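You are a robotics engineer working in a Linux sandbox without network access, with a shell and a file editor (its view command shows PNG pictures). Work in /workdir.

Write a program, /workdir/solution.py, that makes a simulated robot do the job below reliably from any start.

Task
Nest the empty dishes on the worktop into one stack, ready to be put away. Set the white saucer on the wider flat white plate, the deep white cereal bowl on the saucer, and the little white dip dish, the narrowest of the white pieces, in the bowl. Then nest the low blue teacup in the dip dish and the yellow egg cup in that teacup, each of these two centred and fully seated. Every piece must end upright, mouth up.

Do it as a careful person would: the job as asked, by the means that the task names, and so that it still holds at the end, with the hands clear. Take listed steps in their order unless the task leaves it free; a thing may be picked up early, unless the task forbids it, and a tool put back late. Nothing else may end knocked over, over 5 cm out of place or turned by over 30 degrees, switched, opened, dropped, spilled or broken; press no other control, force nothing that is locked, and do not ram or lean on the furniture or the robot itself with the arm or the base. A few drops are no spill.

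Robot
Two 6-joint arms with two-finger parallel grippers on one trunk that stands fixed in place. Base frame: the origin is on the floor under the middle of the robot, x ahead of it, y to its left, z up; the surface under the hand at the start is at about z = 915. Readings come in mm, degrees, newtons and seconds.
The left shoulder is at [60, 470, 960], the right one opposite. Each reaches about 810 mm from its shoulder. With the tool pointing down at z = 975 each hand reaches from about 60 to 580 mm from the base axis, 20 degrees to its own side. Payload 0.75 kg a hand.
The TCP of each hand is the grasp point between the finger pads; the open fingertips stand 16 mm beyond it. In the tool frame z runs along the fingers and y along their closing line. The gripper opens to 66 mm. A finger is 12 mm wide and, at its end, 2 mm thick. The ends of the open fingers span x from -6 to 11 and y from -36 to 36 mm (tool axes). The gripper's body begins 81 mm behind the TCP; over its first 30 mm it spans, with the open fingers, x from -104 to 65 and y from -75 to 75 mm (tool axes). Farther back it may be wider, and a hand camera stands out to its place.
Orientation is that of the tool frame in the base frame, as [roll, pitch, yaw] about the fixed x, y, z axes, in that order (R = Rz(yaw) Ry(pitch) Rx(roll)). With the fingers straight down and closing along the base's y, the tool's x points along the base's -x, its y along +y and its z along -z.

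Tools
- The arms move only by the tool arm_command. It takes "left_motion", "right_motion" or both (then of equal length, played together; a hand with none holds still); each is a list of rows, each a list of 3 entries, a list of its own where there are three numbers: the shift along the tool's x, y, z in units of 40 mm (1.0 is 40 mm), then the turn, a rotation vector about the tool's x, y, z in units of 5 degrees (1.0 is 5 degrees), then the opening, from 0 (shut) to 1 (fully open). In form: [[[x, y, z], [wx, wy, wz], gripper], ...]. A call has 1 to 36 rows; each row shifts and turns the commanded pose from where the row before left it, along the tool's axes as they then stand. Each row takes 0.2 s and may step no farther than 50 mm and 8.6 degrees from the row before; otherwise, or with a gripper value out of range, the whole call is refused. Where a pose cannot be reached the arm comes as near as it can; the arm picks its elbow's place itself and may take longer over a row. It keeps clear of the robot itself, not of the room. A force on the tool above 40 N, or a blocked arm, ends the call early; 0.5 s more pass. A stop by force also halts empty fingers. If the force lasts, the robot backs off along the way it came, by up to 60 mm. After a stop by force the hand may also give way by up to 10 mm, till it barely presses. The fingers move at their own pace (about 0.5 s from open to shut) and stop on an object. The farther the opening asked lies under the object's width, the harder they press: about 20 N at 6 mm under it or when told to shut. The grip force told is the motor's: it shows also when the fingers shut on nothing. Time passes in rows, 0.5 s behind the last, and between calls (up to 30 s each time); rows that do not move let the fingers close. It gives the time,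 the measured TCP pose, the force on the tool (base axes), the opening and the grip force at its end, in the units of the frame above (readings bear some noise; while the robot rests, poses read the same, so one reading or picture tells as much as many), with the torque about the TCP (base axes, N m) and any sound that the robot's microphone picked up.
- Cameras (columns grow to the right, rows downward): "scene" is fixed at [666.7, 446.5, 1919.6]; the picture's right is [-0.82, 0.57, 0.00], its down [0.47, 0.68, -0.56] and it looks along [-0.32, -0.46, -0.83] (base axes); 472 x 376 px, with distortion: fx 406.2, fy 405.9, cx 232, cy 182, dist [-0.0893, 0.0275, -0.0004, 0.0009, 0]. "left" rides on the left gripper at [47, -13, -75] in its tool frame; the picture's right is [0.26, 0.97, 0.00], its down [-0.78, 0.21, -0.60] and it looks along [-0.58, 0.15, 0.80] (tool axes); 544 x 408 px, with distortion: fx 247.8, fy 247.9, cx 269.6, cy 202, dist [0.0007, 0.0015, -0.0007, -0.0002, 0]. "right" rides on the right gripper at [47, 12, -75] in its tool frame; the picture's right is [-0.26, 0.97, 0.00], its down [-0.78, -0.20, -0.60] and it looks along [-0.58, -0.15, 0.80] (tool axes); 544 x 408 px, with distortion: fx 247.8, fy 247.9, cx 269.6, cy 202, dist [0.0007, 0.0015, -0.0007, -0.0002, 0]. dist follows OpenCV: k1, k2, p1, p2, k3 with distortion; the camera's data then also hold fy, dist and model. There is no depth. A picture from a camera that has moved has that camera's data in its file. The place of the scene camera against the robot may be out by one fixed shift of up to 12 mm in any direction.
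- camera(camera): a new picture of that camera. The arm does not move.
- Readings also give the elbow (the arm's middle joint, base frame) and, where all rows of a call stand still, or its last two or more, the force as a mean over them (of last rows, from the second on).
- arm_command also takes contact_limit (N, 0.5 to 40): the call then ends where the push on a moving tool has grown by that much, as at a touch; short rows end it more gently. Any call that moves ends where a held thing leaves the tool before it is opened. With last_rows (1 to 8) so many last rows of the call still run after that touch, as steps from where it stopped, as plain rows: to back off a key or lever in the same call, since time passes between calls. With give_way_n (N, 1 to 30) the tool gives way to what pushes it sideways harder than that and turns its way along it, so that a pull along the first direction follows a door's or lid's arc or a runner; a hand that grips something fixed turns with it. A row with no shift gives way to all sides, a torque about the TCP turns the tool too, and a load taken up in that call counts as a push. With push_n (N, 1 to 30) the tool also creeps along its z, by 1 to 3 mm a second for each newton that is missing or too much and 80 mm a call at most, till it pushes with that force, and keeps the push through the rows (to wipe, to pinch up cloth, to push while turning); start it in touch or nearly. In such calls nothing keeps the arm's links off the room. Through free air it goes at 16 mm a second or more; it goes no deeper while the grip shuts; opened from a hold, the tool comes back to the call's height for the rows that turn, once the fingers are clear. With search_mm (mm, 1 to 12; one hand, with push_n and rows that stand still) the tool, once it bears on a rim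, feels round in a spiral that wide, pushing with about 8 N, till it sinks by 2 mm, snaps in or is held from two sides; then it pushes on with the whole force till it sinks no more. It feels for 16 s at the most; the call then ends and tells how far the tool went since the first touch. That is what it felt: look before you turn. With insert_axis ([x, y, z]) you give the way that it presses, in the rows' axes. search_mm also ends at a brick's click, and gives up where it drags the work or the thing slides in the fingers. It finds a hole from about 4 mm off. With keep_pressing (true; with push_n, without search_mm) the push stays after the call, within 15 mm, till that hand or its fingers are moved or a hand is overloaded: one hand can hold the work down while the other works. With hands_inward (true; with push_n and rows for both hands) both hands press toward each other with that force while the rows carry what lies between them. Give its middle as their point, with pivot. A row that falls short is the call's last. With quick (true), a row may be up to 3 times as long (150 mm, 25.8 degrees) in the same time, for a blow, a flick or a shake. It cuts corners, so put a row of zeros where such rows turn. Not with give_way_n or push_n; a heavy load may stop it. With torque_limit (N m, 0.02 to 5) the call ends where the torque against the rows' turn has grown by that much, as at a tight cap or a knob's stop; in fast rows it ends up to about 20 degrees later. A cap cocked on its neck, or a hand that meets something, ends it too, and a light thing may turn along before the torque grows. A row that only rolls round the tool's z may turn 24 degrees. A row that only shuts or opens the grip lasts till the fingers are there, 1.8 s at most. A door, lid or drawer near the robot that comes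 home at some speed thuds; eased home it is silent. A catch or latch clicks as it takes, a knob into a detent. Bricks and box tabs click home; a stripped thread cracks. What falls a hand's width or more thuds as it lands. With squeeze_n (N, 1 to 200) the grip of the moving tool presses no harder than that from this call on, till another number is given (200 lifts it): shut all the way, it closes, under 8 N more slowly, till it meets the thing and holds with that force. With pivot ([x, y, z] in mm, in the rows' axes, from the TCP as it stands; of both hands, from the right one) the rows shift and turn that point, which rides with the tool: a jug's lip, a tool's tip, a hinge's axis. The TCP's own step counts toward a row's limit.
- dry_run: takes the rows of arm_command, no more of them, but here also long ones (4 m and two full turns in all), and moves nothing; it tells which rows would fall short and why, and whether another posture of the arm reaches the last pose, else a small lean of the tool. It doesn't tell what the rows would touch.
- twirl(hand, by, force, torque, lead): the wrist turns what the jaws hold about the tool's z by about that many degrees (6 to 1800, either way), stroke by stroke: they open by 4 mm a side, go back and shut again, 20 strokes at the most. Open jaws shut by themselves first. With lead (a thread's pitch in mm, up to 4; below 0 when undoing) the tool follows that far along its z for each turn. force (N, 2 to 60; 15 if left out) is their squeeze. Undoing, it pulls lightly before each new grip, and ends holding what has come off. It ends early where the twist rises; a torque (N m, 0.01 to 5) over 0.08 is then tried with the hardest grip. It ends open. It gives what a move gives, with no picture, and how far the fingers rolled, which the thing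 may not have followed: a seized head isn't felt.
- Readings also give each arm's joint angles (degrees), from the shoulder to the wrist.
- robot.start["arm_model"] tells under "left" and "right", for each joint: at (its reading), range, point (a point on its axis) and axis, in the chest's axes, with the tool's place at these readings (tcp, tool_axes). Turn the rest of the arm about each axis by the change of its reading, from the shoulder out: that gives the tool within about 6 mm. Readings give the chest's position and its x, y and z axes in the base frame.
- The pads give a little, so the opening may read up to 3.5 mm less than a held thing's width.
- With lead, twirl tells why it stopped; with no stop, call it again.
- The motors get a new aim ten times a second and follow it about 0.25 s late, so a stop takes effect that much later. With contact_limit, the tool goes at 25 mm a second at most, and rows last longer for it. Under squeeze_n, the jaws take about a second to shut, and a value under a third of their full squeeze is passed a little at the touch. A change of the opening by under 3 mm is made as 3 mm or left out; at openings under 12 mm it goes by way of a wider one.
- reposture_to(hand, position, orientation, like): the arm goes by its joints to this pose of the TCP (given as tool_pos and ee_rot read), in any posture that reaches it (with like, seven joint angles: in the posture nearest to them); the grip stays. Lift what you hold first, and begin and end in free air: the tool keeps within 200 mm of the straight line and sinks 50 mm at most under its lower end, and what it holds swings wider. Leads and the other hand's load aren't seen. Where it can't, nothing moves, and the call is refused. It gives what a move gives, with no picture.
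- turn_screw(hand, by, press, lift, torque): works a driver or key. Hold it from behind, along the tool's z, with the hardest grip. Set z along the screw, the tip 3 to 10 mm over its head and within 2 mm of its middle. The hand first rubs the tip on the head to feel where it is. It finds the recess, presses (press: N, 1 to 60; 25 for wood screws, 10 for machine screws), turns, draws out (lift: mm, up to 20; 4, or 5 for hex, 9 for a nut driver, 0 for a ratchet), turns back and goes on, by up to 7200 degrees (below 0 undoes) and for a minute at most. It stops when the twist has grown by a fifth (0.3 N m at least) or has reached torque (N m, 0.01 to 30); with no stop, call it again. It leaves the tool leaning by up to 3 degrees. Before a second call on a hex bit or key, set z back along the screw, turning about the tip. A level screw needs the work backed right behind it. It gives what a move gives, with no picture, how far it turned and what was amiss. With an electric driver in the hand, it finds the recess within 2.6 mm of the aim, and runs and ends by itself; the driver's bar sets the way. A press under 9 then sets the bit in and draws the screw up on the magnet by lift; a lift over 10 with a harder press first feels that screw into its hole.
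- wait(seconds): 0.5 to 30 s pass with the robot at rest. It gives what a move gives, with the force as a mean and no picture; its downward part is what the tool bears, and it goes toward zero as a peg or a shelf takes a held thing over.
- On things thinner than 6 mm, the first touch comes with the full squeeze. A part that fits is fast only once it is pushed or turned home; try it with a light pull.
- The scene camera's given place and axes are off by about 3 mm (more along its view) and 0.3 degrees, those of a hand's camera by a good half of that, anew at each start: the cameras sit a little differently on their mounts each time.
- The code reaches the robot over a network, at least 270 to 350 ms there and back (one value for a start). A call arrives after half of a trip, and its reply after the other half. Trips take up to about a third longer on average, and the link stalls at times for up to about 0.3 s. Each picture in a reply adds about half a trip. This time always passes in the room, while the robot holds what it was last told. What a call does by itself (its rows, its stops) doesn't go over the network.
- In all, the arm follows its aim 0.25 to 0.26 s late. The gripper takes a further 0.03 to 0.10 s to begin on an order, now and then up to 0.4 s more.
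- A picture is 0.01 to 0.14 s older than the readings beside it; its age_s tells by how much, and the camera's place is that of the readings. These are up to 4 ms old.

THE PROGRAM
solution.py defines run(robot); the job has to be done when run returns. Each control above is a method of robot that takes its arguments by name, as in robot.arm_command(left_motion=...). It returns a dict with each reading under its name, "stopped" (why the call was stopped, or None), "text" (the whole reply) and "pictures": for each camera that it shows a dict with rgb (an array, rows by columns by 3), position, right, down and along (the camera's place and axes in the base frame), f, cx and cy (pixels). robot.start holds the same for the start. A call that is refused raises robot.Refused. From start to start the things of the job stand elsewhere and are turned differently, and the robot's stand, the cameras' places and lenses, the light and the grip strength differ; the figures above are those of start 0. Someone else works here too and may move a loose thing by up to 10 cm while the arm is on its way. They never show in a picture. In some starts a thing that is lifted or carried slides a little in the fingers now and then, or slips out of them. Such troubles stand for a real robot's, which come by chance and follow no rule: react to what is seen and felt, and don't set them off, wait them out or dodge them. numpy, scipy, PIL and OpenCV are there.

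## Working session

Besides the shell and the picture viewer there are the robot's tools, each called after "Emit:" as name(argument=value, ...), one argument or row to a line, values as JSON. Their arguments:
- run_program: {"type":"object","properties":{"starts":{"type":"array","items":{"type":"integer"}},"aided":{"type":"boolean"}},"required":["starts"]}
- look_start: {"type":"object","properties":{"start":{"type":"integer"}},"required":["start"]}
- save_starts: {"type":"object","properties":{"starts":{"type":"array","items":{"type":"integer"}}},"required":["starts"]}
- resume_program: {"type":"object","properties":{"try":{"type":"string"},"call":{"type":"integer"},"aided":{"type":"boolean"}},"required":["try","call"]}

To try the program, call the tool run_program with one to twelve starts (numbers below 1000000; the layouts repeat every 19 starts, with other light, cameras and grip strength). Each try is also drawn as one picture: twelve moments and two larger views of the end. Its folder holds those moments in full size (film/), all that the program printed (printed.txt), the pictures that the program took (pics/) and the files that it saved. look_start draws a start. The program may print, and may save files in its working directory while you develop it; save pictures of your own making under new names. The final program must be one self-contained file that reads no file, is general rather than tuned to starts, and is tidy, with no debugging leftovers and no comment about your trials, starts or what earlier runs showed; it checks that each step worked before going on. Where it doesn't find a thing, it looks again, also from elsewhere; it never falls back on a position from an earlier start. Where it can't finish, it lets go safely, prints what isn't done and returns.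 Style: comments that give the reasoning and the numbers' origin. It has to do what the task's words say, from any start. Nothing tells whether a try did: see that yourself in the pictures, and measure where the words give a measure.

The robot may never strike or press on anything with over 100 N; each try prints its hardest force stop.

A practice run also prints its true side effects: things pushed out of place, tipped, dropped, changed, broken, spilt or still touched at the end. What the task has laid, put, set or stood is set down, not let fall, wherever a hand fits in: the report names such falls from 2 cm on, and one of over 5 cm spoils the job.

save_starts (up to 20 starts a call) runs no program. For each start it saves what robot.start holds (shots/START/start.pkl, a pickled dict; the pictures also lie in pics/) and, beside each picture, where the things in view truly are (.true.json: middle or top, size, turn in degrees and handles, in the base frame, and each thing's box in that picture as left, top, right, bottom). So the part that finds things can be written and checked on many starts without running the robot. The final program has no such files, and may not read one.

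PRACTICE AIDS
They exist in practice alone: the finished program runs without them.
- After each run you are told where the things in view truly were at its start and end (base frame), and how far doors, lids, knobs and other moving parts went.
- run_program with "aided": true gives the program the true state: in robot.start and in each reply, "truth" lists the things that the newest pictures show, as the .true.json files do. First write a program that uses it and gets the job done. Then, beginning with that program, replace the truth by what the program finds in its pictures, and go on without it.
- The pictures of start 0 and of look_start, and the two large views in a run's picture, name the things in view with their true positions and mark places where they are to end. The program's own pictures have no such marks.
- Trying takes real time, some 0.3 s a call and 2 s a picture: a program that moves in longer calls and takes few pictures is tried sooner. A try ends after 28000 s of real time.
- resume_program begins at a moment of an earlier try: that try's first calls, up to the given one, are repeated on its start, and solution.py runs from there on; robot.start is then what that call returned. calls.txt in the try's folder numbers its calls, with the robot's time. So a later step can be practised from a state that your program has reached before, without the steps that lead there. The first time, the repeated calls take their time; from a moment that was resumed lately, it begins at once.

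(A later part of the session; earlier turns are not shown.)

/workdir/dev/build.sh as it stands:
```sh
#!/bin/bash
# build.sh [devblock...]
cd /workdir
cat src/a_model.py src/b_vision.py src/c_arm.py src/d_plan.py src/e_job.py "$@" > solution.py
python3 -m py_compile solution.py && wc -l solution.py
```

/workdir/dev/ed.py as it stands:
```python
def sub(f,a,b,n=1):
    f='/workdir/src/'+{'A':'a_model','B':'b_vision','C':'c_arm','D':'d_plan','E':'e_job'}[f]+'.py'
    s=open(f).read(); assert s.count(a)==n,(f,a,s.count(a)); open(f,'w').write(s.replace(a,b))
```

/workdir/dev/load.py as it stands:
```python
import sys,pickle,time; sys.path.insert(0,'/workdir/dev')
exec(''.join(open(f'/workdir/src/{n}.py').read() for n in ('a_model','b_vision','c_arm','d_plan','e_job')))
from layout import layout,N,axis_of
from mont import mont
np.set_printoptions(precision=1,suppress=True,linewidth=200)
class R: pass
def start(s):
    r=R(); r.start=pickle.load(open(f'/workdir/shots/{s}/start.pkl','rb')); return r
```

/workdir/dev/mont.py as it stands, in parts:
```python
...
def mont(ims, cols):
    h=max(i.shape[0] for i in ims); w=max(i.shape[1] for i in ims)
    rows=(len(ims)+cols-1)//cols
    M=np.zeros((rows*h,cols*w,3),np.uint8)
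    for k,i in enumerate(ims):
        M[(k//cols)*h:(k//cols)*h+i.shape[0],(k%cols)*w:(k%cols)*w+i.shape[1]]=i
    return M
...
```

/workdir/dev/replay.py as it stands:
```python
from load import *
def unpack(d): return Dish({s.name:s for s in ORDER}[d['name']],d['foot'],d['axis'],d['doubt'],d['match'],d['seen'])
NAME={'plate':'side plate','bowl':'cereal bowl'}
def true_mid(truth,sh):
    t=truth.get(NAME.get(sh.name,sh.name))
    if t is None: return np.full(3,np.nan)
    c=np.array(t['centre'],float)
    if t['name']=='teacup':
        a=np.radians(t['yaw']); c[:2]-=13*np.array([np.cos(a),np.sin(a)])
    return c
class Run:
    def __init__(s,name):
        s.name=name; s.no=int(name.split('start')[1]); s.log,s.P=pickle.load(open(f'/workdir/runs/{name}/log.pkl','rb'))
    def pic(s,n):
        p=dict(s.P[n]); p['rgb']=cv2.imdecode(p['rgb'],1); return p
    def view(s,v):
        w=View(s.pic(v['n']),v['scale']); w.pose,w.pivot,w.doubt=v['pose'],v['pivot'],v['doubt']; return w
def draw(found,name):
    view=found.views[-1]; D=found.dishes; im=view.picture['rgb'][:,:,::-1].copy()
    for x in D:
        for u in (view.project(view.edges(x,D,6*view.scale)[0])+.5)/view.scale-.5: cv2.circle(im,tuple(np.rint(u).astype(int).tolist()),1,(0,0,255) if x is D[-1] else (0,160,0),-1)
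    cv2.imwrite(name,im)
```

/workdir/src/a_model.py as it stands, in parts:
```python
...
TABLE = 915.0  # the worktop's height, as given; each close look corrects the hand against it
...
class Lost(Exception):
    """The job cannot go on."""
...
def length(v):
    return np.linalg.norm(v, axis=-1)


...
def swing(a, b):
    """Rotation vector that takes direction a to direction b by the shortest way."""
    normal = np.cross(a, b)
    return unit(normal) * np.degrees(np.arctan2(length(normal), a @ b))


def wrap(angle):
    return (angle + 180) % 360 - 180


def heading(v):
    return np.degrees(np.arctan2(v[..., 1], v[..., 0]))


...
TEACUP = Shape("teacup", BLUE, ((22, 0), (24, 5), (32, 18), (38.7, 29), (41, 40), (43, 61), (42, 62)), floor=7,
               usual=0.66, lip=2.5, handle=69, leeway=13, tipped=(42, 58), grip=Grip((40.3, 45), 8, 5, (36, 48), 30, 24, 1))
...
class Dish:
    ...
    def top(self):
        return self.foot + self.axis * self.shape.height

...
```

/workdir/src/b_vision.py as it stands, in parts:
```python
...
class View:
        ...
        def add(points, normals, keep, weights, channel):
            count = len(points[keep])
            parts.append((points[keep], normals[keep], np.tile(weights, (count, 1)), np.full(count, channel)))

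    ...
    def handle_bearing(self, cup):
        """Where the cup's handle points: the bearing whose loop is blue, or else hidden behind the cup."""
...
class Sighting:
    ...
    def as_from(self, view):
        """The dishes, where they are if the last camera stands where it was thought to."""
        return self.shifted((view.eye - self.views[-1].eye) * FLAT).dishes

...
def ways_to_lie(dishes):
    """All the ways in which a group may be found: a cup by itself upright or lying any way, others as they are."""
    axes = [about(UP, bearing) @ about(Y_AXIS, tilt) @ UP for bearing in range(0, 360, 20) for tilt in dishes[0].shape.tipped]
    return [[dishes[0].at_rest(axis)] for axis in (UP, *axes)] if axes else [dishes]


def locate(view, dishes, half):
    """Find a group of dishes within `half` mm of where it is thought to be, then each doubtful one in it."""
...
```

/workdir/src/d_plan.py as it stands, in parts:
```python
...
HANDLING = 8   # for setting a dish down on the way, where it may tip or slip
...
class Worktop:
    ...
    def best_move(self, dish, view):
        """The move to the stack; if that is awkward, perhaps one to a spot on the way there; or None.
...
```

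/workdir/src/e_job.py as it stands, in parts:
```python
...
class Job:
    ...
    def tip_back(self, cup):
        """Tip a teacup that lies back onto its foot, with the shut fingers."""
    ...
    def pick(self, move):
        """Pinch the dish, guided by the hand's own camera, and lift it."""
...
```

```bash
cd /workdir/dev && python3 - <<'E'
from ed import sub
sub('E', '''        if shape is TEACUP and top.loose[shape].lying:
            return self.tip_back(top.loose[shape])
        move = self.move = top.best_move(top.loose[shape], view)
        if not move:
            raise Lost(f"no arm can bring the {shape.name} to the stack")
        self.pick(move)
''', '''        dish = top.loose[shape]
        move = top.best_move(dish, view)
        if shape is TEACUP and dish.lying and (not move or move.cost > 2 * HANDLING):  # its mouth is turned away
            return self.tip_back(dish)
        if not move:
            raise Lost(f"no arm can bring the {shape.name} to the stack")
        self.move = move
        self.pick(move)
''')
E
cat > tlie2.py <<'E'
from replay import *
ims=[]
for name,lo,hi in (('022_start114',177,215),('017_start66',176,215),('018_start66',10,19)):
    r=Run(name); done=set()
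    for e in r.log:
        if not(lo<e['n']<hi) or e['tag'] not in('exam','pick','glance') or not e['given'] or e['n'] in done or e['found'][0]['name']!='teacup': continue
        if e['truth']['teacup']['tilt']<30 or len(done)>6: continue
        done.add(e['n']); view=r.view(e['given'][0]); tm=true_mid(e['truth'],TEACUP); t0=time.time()
        F=sorted((locate(view,w,140) for w in ways_to_lie([Dish(TEACUP,np.r_[tm[:2]+[30,20],TABLE])])),key=lambda f:-f.rating)
        s=f"{name} {e['n']} {e['tag']} true{tm} t{e['truth']['teacup']['tilt']} yaw{e['truth']['teacup']['yaw']:.0f} {time.time()-t0:.0f}s"
        last=None
        for f in F:
            d=f.as_from(view)[0]
            if last is None or length(swing(d.axis,last.axis))>25:
                s+=f" | {f.rating:.2f}/{d.seen:.1f} {d.middle} t{d.tilt:.0f} h{heading(d.axis):.0f}"
                if last: break
                last=d; s+=f" handle{wrap(f.views[0].handle_bearing(f.dishes[0]))}"
        print(s,flush=True)
        if e['tag']!='glance': draw(F[0],'t.png'); ims.append(cv2.resize(cv2.imread('t.png'),None,fx=.65,fy=.65,interpolation=cv2.INTER_AREA))
cv2.imwrite('v.png',mont(ims[:12],4))
E
export OMP_NUM_THREADS=1 OPENBLAS_NUM_THREADS=1; python3 tlie2.py
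```

```text
022_start114 178 exam true[365.5 -20.6 946. ] t42 yaw125 7s | 0.84/0.9 [364.8 -25.5 952.7] t42 h164 handle115 | 0.64/1.0 [355.5  -1.4 953. ] t41 h-139
022_start114 181 exam true[365.5 -20.6 946. ] t42 yaw125 7s | 1.09/0.8 [350.  -10.4 953.4] t39 h164 handle130 | 0.91/0.8 [364.3 -47.1 950.8] t54 h135
022_start114 183 glance true[365.5 -20.6 946. ] t42 yaw125 2s | 1.01/1.0 [361.9 -19.4 952.9] t41 h163 handle130 | 0.66/1.0 [348.5 -41.5 952.6] t43 h122
022_start114 185 pick true[365.5 -20.6 946. ] t42 yaw125 10s | 0.93/1.0 [365.8 -26.  952.8] t42 h163 handle130 | 0.76/1.0 [347.2  -2.3 954.1] t37 h-87
022_start114 187 exam true[365.5 -20.6 946. ] t42 yaw125 8s | 0.82/0.9 [366.5 -23.5 952.7] t42 h164 handle110 | 0.53/1.0 [359.6   9.9 952.9] t41 h-137
022_start114 190 exam true[365.5 -20.6 946. ] t42 yaw125 7s | 1.03/0.9 [359.5 -31.  952.5] t43 h145 handle125 | 0.64/1.0 [383.4 -22.5 950.3] t56 h177
022_start114 192 glance true[365.5 -20.6 946. ] t42 yaw125 2s | 1.02/1.0 [362.  -19.2 953. ] t41 h163 handle130 | 0.69/1.0 [348.9 -41.1 952.6] t43 h122
017_start66 178 exam true[362.8 -37.5 944. ] t58 yaw155 8s | 0.78/1.0 [353.6 -26.  950.2] t58 h86 handle140 | 0.35/1.0 [325.  -37.3 952.7] t42 h-100
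017_start66 183 exam true[362.8 -37.5 944. ] t58 yaw155 8s | 1.05/0.9 [380.4 -53.1 950. ] t59 h86 handle135 | 0.67/0.9 [384.5 -19.8 952.6] t43 h121
018_start66 12 exam true[362.8 -37.5 944. ] t58 yaw155 9s | 0.79/1.0 [364.5 -30.4 950. ] t59 h84 handle135 | 0.37/1.0 [337.7 -42.3 952.4] t44 h-98
018_start66 16 glance true[362.8 -37.5 944. ] t58 yaw155 3s | 0.77/1.0 [361.1 -26.7 950.3] t56 h82 handle145 | 0.50/1.0 [354.8 -22.2 952.5] t43 h-19
018_start66 18 pick true[362.8 -37.5 944. ] t58 yaw155 12s | 0.87/0.7 [362.2 -33.3 950. ] t59 h84 handle140 | 0.32/0.5 [334.8 -39.5 950.1] t58 h-79
```

View /workdir/dev/v.png

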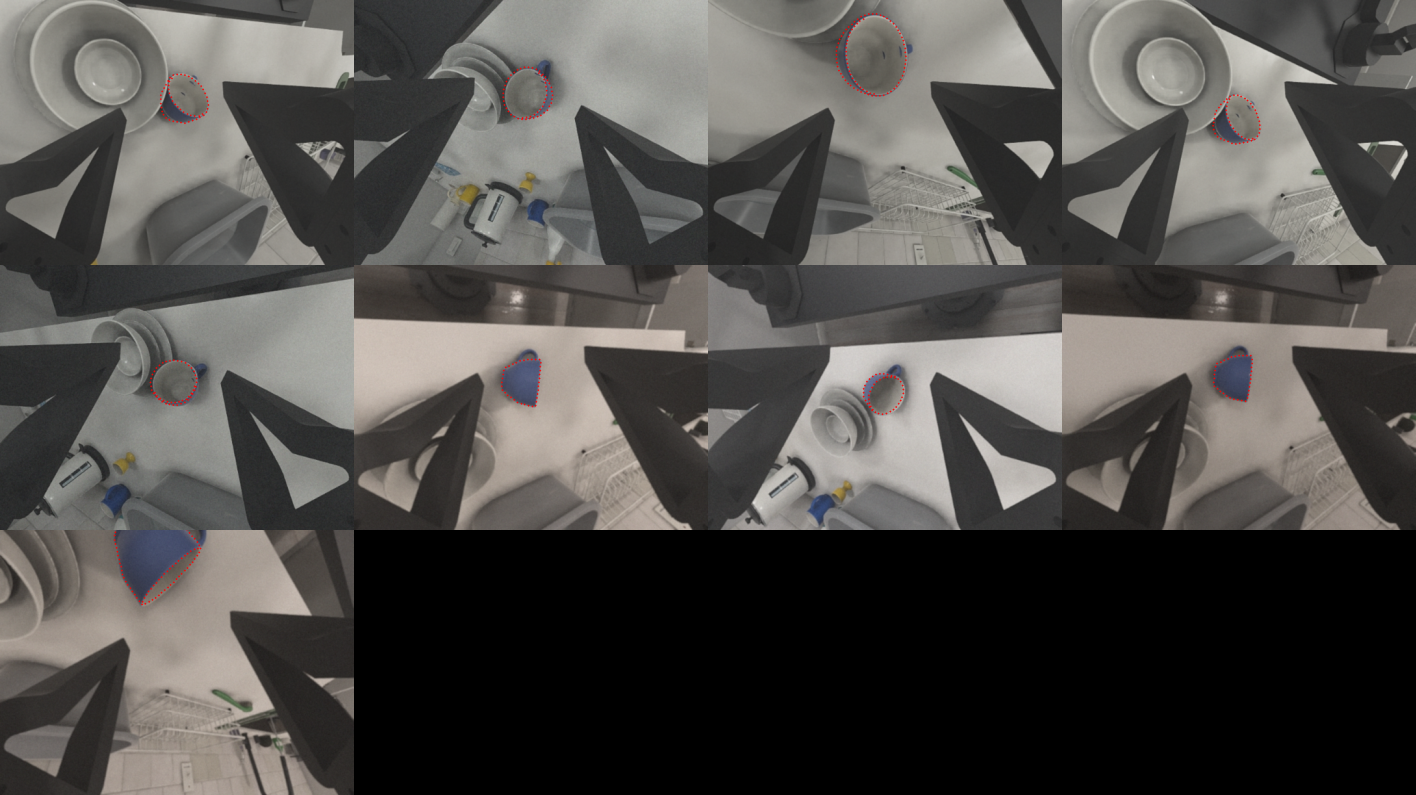

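```bash
cd /workdir; sed -n 79,83p runs/017_start66/trace.txt | cut -c1-120; dev/build.sh dev/block_dev.py dev/block_resume.py
```

```text
## 171 Setback: stopped in row 11 (right hand): the held thing left the tool; the commanded pose is now the measured one
   172 seat w 0.0 bow[ 476. -177.  961.]t0 dip[ 481. -181.  951.]t1 tea[362.8 -37.5 944. ]t58
   175 open w 24.1 bow[ 476. -177.  961.]t0 dip[ 481. -181.  951.]t1 tea[362.8 -37.5 944. ]t58
   176 out bow[ 476. -177.  961.]t0 dip[ 481. -181.  951.]t1 tea[362.8 -37.5 944. ]t58
  178 exam tea 0.26/1.0 t0.0 est[339.8 -25.8] true[362.8 -37.5 944. ]t58
1731 solution.py
```

Emit:
resume_program(
  try="022_start114",
  call=161,
  aided=true,
)

```text
start 114: the program ran to its end; ended at 617 s after 118 calls; force stops 0; side effects: none; picture: runs/026_start114/film.png
truly, at the start (base frame, mm): saucer middle [435.0, 256.0, 925.0], turned 111.0 degrees; side plate middle [312.0, -138.0, 925.0], turned 7.0 degrees; cereal bowl middle [364.0, -496.0, 949.0], turned -12.0 degrees; dip dish middle [497.0, -333.0, 930.0], turned 86.0 degrees; teacup middle [485.0, 70.0, 946.0], turned -159.0 degrees; egg cup middle [666.0, -251.0, 946.0], turned -85.0 degrees; dish brush middle [530.0, 530.0, 935.0], turned 88.0 degrees
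truly, at the end (base frame, mm): saucer middle [306.0, -138.0, 931.0], turned 68.0 degrees; side plate middle [309.0, -138.0, 925.0], turned 4.0 degrees; cereal bowl middle [306.0, -138.0, 961.0], turned 31.0 degrees; dip dish middle [306.0, -136.0, 950.0], turned 87.0 degrees; teacup middle [304.0, -128.0, 977.0], turned 101.0 degrees; egg cup middle [306.0, -140.0, 983.0], turned -70.0 degrees; dish brush middle [530.0, 530.0, 935.0], turned 88.0 degrees
truly, parts that move: kettle switch turns from 0 (shut) to 14 (open) degrees: 0 at the start, 0 to 0 on the way, 0 at the end; kettle lid turns from 0 (shut) to 82 (open) degrees: -0 at the start, -0 to -0 on the way, -0 at the end; spray bottle trigger turns from 0 (shut) to 20 (open) degrees: -0 at the start, -0 to -0 on the way, -0 at the end
resume keys ['left_tool_pos', 'chest position', 'truth', 'pictures', 'arm_model'] []
All six dishes are nested.
```

```bash
cd /workdir; grep -vE "exam.*rel|watch" runs/026_start114/trace.txt | awk '!/exam tea 0\.[0-6]/' | cut -c1-150 | head -50
```

```text
  14 exam tea 0.74/0.9 t40.2 est[362.6 -32.2] true[365.5 -20.6 946. ]t42
  14 exam tea 0.90/0.9 t41.9 est[365.8 -24.1] true[365.5 -20.6 946. ]t42
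  14 exam tea 0.89/0.9 t41.5 est[369.  -14.4] true[365.5 -20.6 946. ]t42
  14 exam tea 0.70/0.9 t49.5 est[382.3 -11.7] true[365.5 -20.6 946. ]t42
  16 exam egg 1.06/1.0 t0.0 est[ 683.4 -249. ] true[ 666. -251.  946.]t0
STACK 0.23 0.05 0.46 | [ 309. -138.  925.]t0 [ 306. -139.  931.]t0 [ 306. -139.  961.]t0 [ 304. -135.  950.]t0
PLAN 18 teacup right pitch -12 side -1 bearings 330 290 cost 9.1 (array([ 445., -320.,  915.]), 0) handle 130
  20 pick tea 0.94/0.8 t42.0 est[362.  -25.1] true[365.5 -20.6 946. ]t42
  22 pick tea 0.95/0.8 t42.0 est[363.3 -24.7] true[365.5 -20.6 946. ]t42
   27 shut w 3.0 [370.8 -25.4 947. ]t41
   28 lifted w 2.3 [ 370.5  -30.8 1054. ]t43
   33 seat w 2.6 bow[ 306. -139.  961.]t0 dip[ 303. -135.  950.]t0 tea[ 449.  -325.8  946. ]t1
   35 open w 24.4 bow[ 306. -139.  961.]t0 dip[ 303. -135.  950.]t0 tea[ 448.8 -325.9  946. ]t0
   36 out bow[ 306. -139.  961.]t0 dip[ 303. -135.  950.]t0 tea[ 448.8 -325.9  946. ]t0
  38 exam tea 1.10/1.0 t0.0 est[ 443.1 -330.1] true[ 448.8 -325.9  946. ]t0
STACK 0.23 0.05 0.46 | [ 309. -138.  925.]t0 [ 306. -139.  931.]t0 [ 306. -139.  961.]t0 [ 303. -135.  950.]t0
PLAN 40 teacup right pitch 0 side -1 bearings 270 270 cost 0.4 None handle 100
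  42 pick tea 1.04/0.9 t0.0 est[ 447.1 -329.5] true[ 448.8 -325.9  946. ]t0
  44 pick tea 1.08/0.9 t0.0 est[ 446.1 -327.7] true[ 448.8 -325.9  946. ]t0
   48 shut w 2.6 [ 446.1 -328.6  947. ]t3
   49 lifted w 2.3 [ 446.1 -331.6  970. ]t1
  55 BOTH tea 0.85/0.4 1.03/0.2 1.20/0.6 0.90/0.9 0.95/0.9 t4.1 rel[  2.7  -8.5 116.9] err[-3.4  2.1  4.9] T2
   64 seat w 2.6 bow[ 306. -139.  961.]t0 dip[ 307. -138.  950.]t0 tea[ 308.1 -141.6  977. ]t4
   66 open w 24.4 bow[ 306. -139.  961.]t0 dip[ 307. -138.  950.]t0 tea[ 308.1 -141.6  977. ]t4
   67 out bow[ 306. -139.  961.]t0 dip[ 307. -138.  950.]t0 tea[ 308.1 -141.6  977. ]t4
  73 BOTH tea 0.93/0.5 1.14/0.3 1.12/0.8 0.91/0.1 1.03/0.8 t3.8 rel[ 2.5 -4.6 25.2] err[ 1.4 -0.9 -1.8] T4
STACK 0.23 0.07 0.17 0.16 | [ 309. -138.  925.]t0 [ 306. -138.  931.]t0 [ 306. -139.  961.]t0 [ 307. -138.  950.]t0 [ 308.1 -141.6  977. ]t4
PLAN 75 egg cup right pitch -36 side 1 bearings 110 130 cost 3.0 None handle 100
  77 pick egg 1.04/1.0 t0.0 est[ 674.9 -250.4] true[ 666. -251.  946.]t0
  79 pick egg 1.13/0.9 t0.0 est[ 673.7 -248.3] true[ 666. -251.  946.]t0
   84 shut w 44.9 [ 668. -256.  951.]t1
   85 lifted w 44.9 [ 668. -256.  976.]t1
  93 BOTH egg 0.77/0.4 1.02/0.2 1.13/0.6 0.97/0.3 0.92/0.7 0.94/0.6 t2.4 rel[ -6.8 -12.4 100.8] err[-1.6  1.   2.8] T1
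   108 seat w 44.9 dip[ 307. -137.  950.]t0 tea[ 309.4 -140.6  977. ]t4 egg[ 309. -138.  984.]t1
   110 open w 55.8 dip[ 306. -136.  950.]t0 tea[ 305.5 -140.8  977. ]t5 egg[ 305. -140.  983.]t5
   111 out dip[ 306. -136.  950.]t0 tea[ 306.5 -140.8  977. ]t5 egg[ 306. -140.  983.]t5
  117 BOTH egg 0.86/0.5 1.02/0.2 1.19/0.7 1.23/0.1 0.98/0.7 0.98/0.7 t3.4 rel[ 1.  -1.5  8.5] err[ 1.4 -2.3  2.5] T5
STACK 0.23 0.15 0.17 0.17 0.35 | [ 309. -138.  925.]t0 [ 306. -138.  931.]t0 [ 306. -138.  961.]t0 [ 306. -136.  950.]t0 [ 306.5 -140.8  977. ]t5 [ 30
## 118 All six dishes are nested.
calls 118 real 409 cpu 31
```

Emit:
resume_program(
  try="017_start66",
  call=176,
  aided=true,
)

```text
start 66: the program ran to its end; ended at 912 s after 197 calls; force stops 0; side effects: none; picture: runs/027_start66/film.png
truly, at the start (base frame, mm): saucer middle [326.0, 157.0, 925.0], turned -6.0 degrees; side plate middle [480.0, -180.0, 925.0], turned -90.0 degrees; cereal bowl middle [400.0, -392.0, 949.0], turned 15.0 degrees; dip dish middle [604.0, -377.0, 930.0], turned -13.0 degrees; teacup middle [560.0, 16.0, 946.0], turned 142.0 degrees; egg cup middle [771.0, -242.0, 946.0], turned 21.0 degrees; dish brush middle [580.0, 480.0, 935.0], turned 88.0 degrees
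truly, at the end (base frame, mm): saucer middle [471.0, -153.0, 931.0], turned -37.0 degrees; side plate middle [473.0, -182.0, 925.0], turned -90.0 degrees; cereal bowl middle [478.0, -166.0, 965.0], turned 19.0 degrees; dip dish middle [478.0, -162.0, 953.0], turned -30.0 degrees; teacup middle [469.0, -157.0, 979.0], turned 175.0 degrees; egg cup middle [481.0, -157.0, 985.0], turned 45.0 degrees; dish brush middle [580.0, 480.0, 935.0], turned 88.0 degrees
truly, parts that move: kettle lid turns from 0 (shut) to 82 (open) degrees: -0 at the start, -0 to -0 on the way, -0 at the end; kettle switch turns from 0 (shut) to 14 (open) degrees: 0 at the start, 0 to 0 on the way, 0 at the end; left base cupboard door turns from 0 (shut) to 108 (open) degrees: 0 at the start, 0 to 0 on the way, 0 at the end; spray bottle trigger turns from 0 (shut) to 20 (open) degrees: -0 at the start, -0 to -0 on the way, -0 at the end
resume keys ['left_tool_pos', 'chest position', 'truth', 'pictures', 'arm_model'] []
Setback: stopped in row 11 (left hand): the held thing left the tool; the commanded pose is now the measured one
The teacup does not sit well.
Setback: stopped in row 13 (right hand): the held thing left the tool; the commanded pose is now the measured one
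All six dishes are nested.
```

```bash
cd /workdir; awk '!/exam tea 0\.[0-6][0-9]\/[0-9.]+ t/' runs/027_start66/trace.txt | sed -E 's/ +/ /g; s/\. / /g; s/\.\]/]/g' | cut -c1-170 | head -120
```

```text
 10 exam dip 1.00/0.5 1.09/0.4 1.16/0.9 0.91/0.9 t0.5 rel[ 6 -3.2 -11.1] err[ 1 0.8 -1.1] T1
 12 exam tea 0.79/1.0 t58.4 est[363.6 -32.1] true[362.8 -37.5 944 ]t58
 12 exam tea 0.78/1.0 t57.4 est[366 -33.4] true[362.8 -37.5 944 ]t58
 14 exam egg 0.93/1.0 t0.0 est[ 784.5 -235.5] true[ 771 -242 946]t0
STACK 0.30 0.11 0.62 | [ 473 -182 925]t0 [ 475 -178 931]t0 [ 476 -177 961]t0 [ 481 -181 951]t1
PLAN 16 teacup left pitch 48 side 1 bearings 280 240 cost 10.0 (array([395., 5., 915]), 0) handle 140
 20 pick tea 1.07/0.9 t57.7 est[361.8 -36.3] true[362.8 -37.5 944 ]t58
 22 pick tea 1.36/0.8 t56.5 est[363.7 -35.4] true[362.8 -37.5 944 ]t58
 27 shut w 5.0 [365.4 -40.3 945 ]t55
 !! 28 stopped in row 11 (left hand): the held thing left the tool; the commanded pose is now the measured one 0.0 65.8
## 28 Setback: stopped in row 11 (left hand): the held thing left the tool; the commanded pose is now the measured one
 29 seat w 0.0 bow[ 476 -177 961]t0 dip[ 481 -181 951]t1 tea[380 -29 944]t58
 32 open w 24.1 bow[ 476 -177 961]t0 dip[ 481 -181 951]t1 tea[380 -29 944]t58
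 33 out bow[ 476 -177 961]t0 dip[ 481 -181 951]t1 tea[380 -29 944]t58
 39 exam tea 0.79/1.0 t58.8 est[377.8 -34 ] true[380 -29 944]t58
 39 exam tea 0.79/1.0 t58.9 est[381.1 -32.8] true[380 -29 944]t58
STACK 0.30 0.11 0.62 | [ 473 -182 925]t0 [ 475 -178 931]t0 [ 476 -177 961]t0 [ 481 -181 951]t1
PLAN 41 teacup right pitch -48 side -1 bearings 290 300 cost 9.3 (array([ 420., -370., 915]), 0) handle 165
 43 pick tea 0.83/0.9 t58.2 est[379 -26.7] true[380 -29 944]t58
 45 pick tea 0.99/0.7 t58.7 est[375.8 -27.6] true[380 -29 944]t58
 49 shut w 5.6 [382 -27.9 945 ]t53
 50 lifted w 5.3 [ 382 -27.9 1045 ]t54
 55 seat w 5.3 bow[ 476 -177 961]t0 dip[ 481 -181 951]t1 tea[ 428.8 -372 948 ]t5
 57 open w 24.4 bow[ 476 -177 961]t0 dip[ 481 -181 951]t1 tea[ 428.8 -369 946 ]t0
 58 out bow[ 476 -177 961]t0 dip[ 481 -181 951]t1 tea[ 428.8 -369 946 ]t0
 60 exam tea 0.88/1.0 t0.0 est[ 414.5 -372.7] true[ 428.8 -369 946 ]t0
STACK 0.30 0.11 0.62 | [ 473 -182 925]t0 [ 475 -178 931]t0 [ 476 -177 961]t0 [ 481 -181 951]t1
PLAN 62 teacup right pitch -12 side -1 bearings 260 260 cost 0.5 None handle 170
 64 pick tea 0.94/1.0 t0.0 est[ 416.1 -369.2] true[ 428.8 -369 946 ]t0
 66 pick tea 0.98/0.9 t0.0 est[ 417.3 -368.8] true[ 428.8 -369 946 ]t0
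 72 shut w 2.5 [ 428.8 -369 946 ]t0
 73 lifted w 2.5 [ 427.9 -369.8 990 ]t0
 78 exam tea 0.74/0.4 0.98/0.2 1.22/0.6 0.90/0.7 0.89/0.9 t3.6 rel[ 10 5.6 104.5] err[-3.9 2.4 6.5] T1
 81 exam tea 0.77/0.4 1.03/0.4 1.08/0.6 0.87/0.8 0.84/1.0 t3.1 rel[ 9.2 12.8 104.5] err[-4.7 8.6 7.5] T1
 81 BOTH tea 0.73/0.4 1.04/0.3 1.15/0.6 0.87/0.8 0.74/0.9 t2.3 rel[12.5 3.8 98.6] err[-1.4 -0.4 1.6] T1
 83 watch tea 0.77/0.4 1.06/0.4 1.11/0.6 0.84/0.6 0.80/1.0 t1.4 rel[ 2.4 1.1 82.9] err[-1.4 2.1 0.9] T2
 85 watch tea 0.79/0.4 1.11/0.4 1.16/0.5 1.02/0.1 0.84/0.6 t1.0 rel[-0.3 9.4 51.5] err[-5.1 13.4 8.5] T4
 88 watch tea 0.79/0.4 1.02/0.4 1.14/0.6 0.77/0.2 0.78/0.7 t1.1 rel[ 2.8 -1.5 53.4] err[-6 13.5 8.4] T3
 92 watch tea 0.76/0.4 1.07/0.4 1.12/0.6 0.50/0.4 0.08/0.8 t0.3 rel[ 2.7 0.8 30.9] err[-10.1 26.6 4.9] T17
 93 seat w 3.1 bow[ 476 -177 961]t0 dip[ 478 -158 961]t36 tea[ 490.9 -184.6 986 ]t22
 95 open w 24.1 bow[ 476 -177 961]t0 dip[ 479 -158 961]t36 tea[ 490 -184.5 986 ]t20
 96 out bow[ 476 -177 961]t0 dip[ 479 -158 961]t36 tea[ 490 -184.5 986 ]t20
 100 exam tea 0.99/0.6 1.01/0.4 1.09/0.9 0.35/0.1 0.56/0.5 t2.9 rel[ 8.4 -11 24.4] err[-2.6 15.5 -0.6] T20
 100 exam tea 0.99/0.6 1.01/0.4 1.09/0.9 0.34/0.1 0.56/0.5 t2.9 rel[ 8.4 -10.9 24.4] err[-2.6 15.5 -0.6] T20
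 102 exam tea 0.93/0.5 1.09/0.4 1.08/0.6 0.36/0.3 0.21/0.7 t2.2 rel[ 8.4 -11.1 23.2] err[-2.6 15.3 -1.8] T20
 102 exam tea 0.93/0.5 1.09/0.4 1.08/0.6 0.36/0.3 0.21/0.7 t2.1 rel[ 8.4 -11.2 23.2] err[-2.6 15.3 -1.8] T20
 104 exam tea 0.95/0.6 0.98/0.4 1.12/0.8 0.44/0.1 1.14/0.6 t16.5 rel[ 9.2 -4.7 31.5] err[-1.8 21.8 6.5] T20
 106 exam tea 0.84/0.5 1.00/0.2 0.97/0.6 0.09/0.0 0.72/0.7 t17.5 rel[ 8.2 -4.6 33.1] err[-2.8 21.8 8.1] T20
 106 BOTH tea 0.89/0.5 0.97/0.3 1.04/0.7 0.36/0.1 0.66/0.7 t19.2 rel[ 6.6 -4 34.9] err[-4.3 22.4 9.9] T20
## 106 The teacup does not sit well.
STACK 0.31 0.16 0.62 | [ 473 -182 925]t0 [ 475 -178 931]t0 [ 476 -177 961]t0 [ 479 -158 961]t36
PLAN 108 teacup right pitch -12 side -1 bearings 270 270 cost 0.6 None handle 175
 110 pick tea 0.98/0.3 1.07/0.2 1.08/0.3 0.27/0.1 1.03/0.7 t19.1 rel[ 7.4 -4.4 34.9] err[-3.6 22.1 9.9] T20
 112 pick tea 0.96/0.2 1.08/0.2 1.12/0.2 0.43/0.0 1.00/0.6 t19.1 rel[ 7 -4.1 35 ] err[-4 22.4 10 ] T20
 118 shut w 2.8 [ 485.9 -155.6 979 ]t6
 !! 119 stopped in row 13 (right hand): the held thing left the tool; the commanded pose is now the measured one 65.8 0.0
## 119 Setback: stopped in row 13 (right hand): the held thing left the tool; the commanded pose is now the measured one
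 120 seat w 0.0 bow[ 478 -166 965]t6 dip[ 479 -163 953]t6 tea[ 481.9 -159.8 979 ]t5
 123 open w 24.1 bow[ 478 -166 965]t6 dip[ 479 -163 953]t6 tea[ 481.9 -159.8 979 ]t5
 124 out bow[ 478 -166 965]t6 dip[ 479 -163 953]t6 tea[ 481.9 -159.8 979 ]t5
 126 exam tea 0.32/0.6 0.85/0.4 1.05/0.8 0.23/0.0 1.16/0.7 t4.0 rel[-0.3 8 26.8] err[-3.1 4.8 0.8] T5
 128 exam tea 0.23/0.5 1.02/0.4 0.83/0.7 0.12/0.0 1.27/0.3 t3.8 rel[-2.6 8.2 25.5] err[-5.5 5 -0.5] T5
 128 BOTH tea 0.26/0.5 0.93/0.4 0.96/0.8 0.46/0.0 1.09/0.5 t3.2 rel[-0.2 8 24.2] err[-3.1 4.8 -1.8] T5
STACK 1.33 1.38 0.62 0.86 | [ 473 -182 925]t0 [ 471 -153 931]t0 [ 478 -166 965]t6 [ 479 -163 953]t6 [ 481.9 -159.8 979 ]t5
PLAN 130 egg cup right pitch -68 side -1 bearings 300 320 cost 18.1 (array([ 470., -345., 915]), 0) handle 175
 132 pick egg 0.64/0.9 t0.0 est[ 774 -258] true[ 771 -242 946]t0
 134 pick egg 0.82/0.9 t0.0 est[ 769.2 -246.8] true[ 771 -242 946]t0
 139 shut w 45.1 [ 770 -241 946]t0
 141 lifted w 45.1 [ 770 -241 977]t1
 147 seat w 44.2 dip[ 479 -163 953]t6 tea[ 481.9 -159.8 979 ]t5 egg[ 469 -340 947]t2
 149 open w 56.3 dip[ 479 -163 953]t6 tea[ 481.9 -159.8 979 ]t5 egg[ 469 -339 946]t0
 150 out dip[ 479 -163 953]t6 tea[ 481.9 -159.8 979 ]t5 egg[ 469 -339 946]t0
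 153 exam egg 0.88/1.0 t0.0 est[ 477.2 -325.6] true[ 469 -339 946]t0
STACK 1.33 1.38 0.62 0.86 | [ 473 -182 925]t0 [ 471 -153 931]t0 [ 478 -166 965]t6 [ 479 -163 953]t6 [ 481.9 -159.8 979 ]t5
PLAN 155 egg cup right pitch -24 side -1 bearings 300 300 cost 0.8 None handle 175
 157 pick egg 0.81/0.9 t0.0 est[ 472.5 -338.8] true[ 469 -339 946]t0
 159 pick egg 1.05/1.0 t0.0 est[ 473.4 -337.2] true[ 469 -339 946]t0
 163 shut w 45.4 [ 469 -339 946]t0
 164 lifted w 45.4 [ 468 -339 974]t1
 170 exam egg 0.49/0.5 0.87/0.4 1.15/0.6 0.08/0.0 0.55/0.1 0.84/0.3 t2.1 rel[-12.3 -3.3 94.5] err[ 2.5 -5.1 3.5] T1
 172 exam egg 0.39/0.5 0.90/0.2 1.08/0.7 0.61/0.1 1.19/0.4 1.00/0.5 t4.4 rel[-10 -4.7 92.8] err[ 4.9 -6.6 1.8] T1
 172 BOTH egg 0.44/0.5 0.89/0.3 1.11/0.7 0.63/0.0 1.05/0.3 0.94/0.4 t4.4 rel[-11.6 -4.3 94.2] err[ 3.3 -6.1 3.2] T1
 176 watch egg 0.40/0.5 0.93/0.2 1.09/0.6 0.59/0.1 1.23/0.2 0.87/0.4 t0.2 rel[-4.4 -0.3 68.5] err[ 1.5 -3.1 3.5] T5
 179 watch egg 0.38/0.5 0.89/0.2 1.09/0.6 0.49/0.0 1.27/0.3 0.91/0.4 t0.3 rel[-2.8 -0 71.2] err[ 0 -2.8 5.2] T5
 183 watch egg 0.37/0.5 0.86/0.2 1.13/0.4 0.25/0.0 1.10/0.1 0.28/0.1 t0.1 rel[-1.4 3.1 34.1] err[0.5 1.3 5.1] T5
 186 watch egg 0.29/0.5 0.75/0.2 1.05/0.4 0.21/0.0 0.07/0.0 0.01/0.0 t0.2 rel[-0.8 -1.1 13.5] err[ 2 -1.9 4.5] T5
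 187 seat w 45.4 dip[ 478 -163 953]t6 tea[ 481.9 -159.6 979 ]t5 egg[ 480 -158 986]t5
 189 open w 56.3 dip[ 478 -163 953]t6 tea[ 481.9 -158.4 979 ]t5 egg[ 481 -158 985]t5
 190 out dip[ 478 -162 953]t6 tea[ 482 -158.1 979 ]t5 egg[ 481 -157 985]t5
 194 exam egg 0.31/0.5 1.03/0.3 1.11/0.7 0.00/0.0 1.07/0.5 0.96/0.6 t4.4 rel[ 0.5 -0.5 7.5] err[ 1.5 -1.6 1.5] T5
 196 exam egg 0.23/0.6 0.99/0.4 0.94/0.7 0.21/0.1 1.12/0.5 1.02/0.4 t5.3 rel[0.9 0 6.4] err[ 1.9 -1.1 0.4] T5
 196 BOTH egg 0.27/0.5 0.93/0.4 1.03/0.7 0.23/0.1 1.13/0.5 1.01/0.5 t5.2 rel[0.7 0.3 6.7] err[ 1.7 -0.9 0.7] T5
STACK 1.36 1.39 0.62 0.98 0.27 | [ 473 -182 925]t0 [ 471 -153 931]t0 [ 478 -166 965]t6 [ 478 -162 953]t6 [ 482 -158.1 979 ]t5 [ 481 -157 985]t5
## 197 All six dishes are nested.
calls 197 real 1696 cpu 62
```

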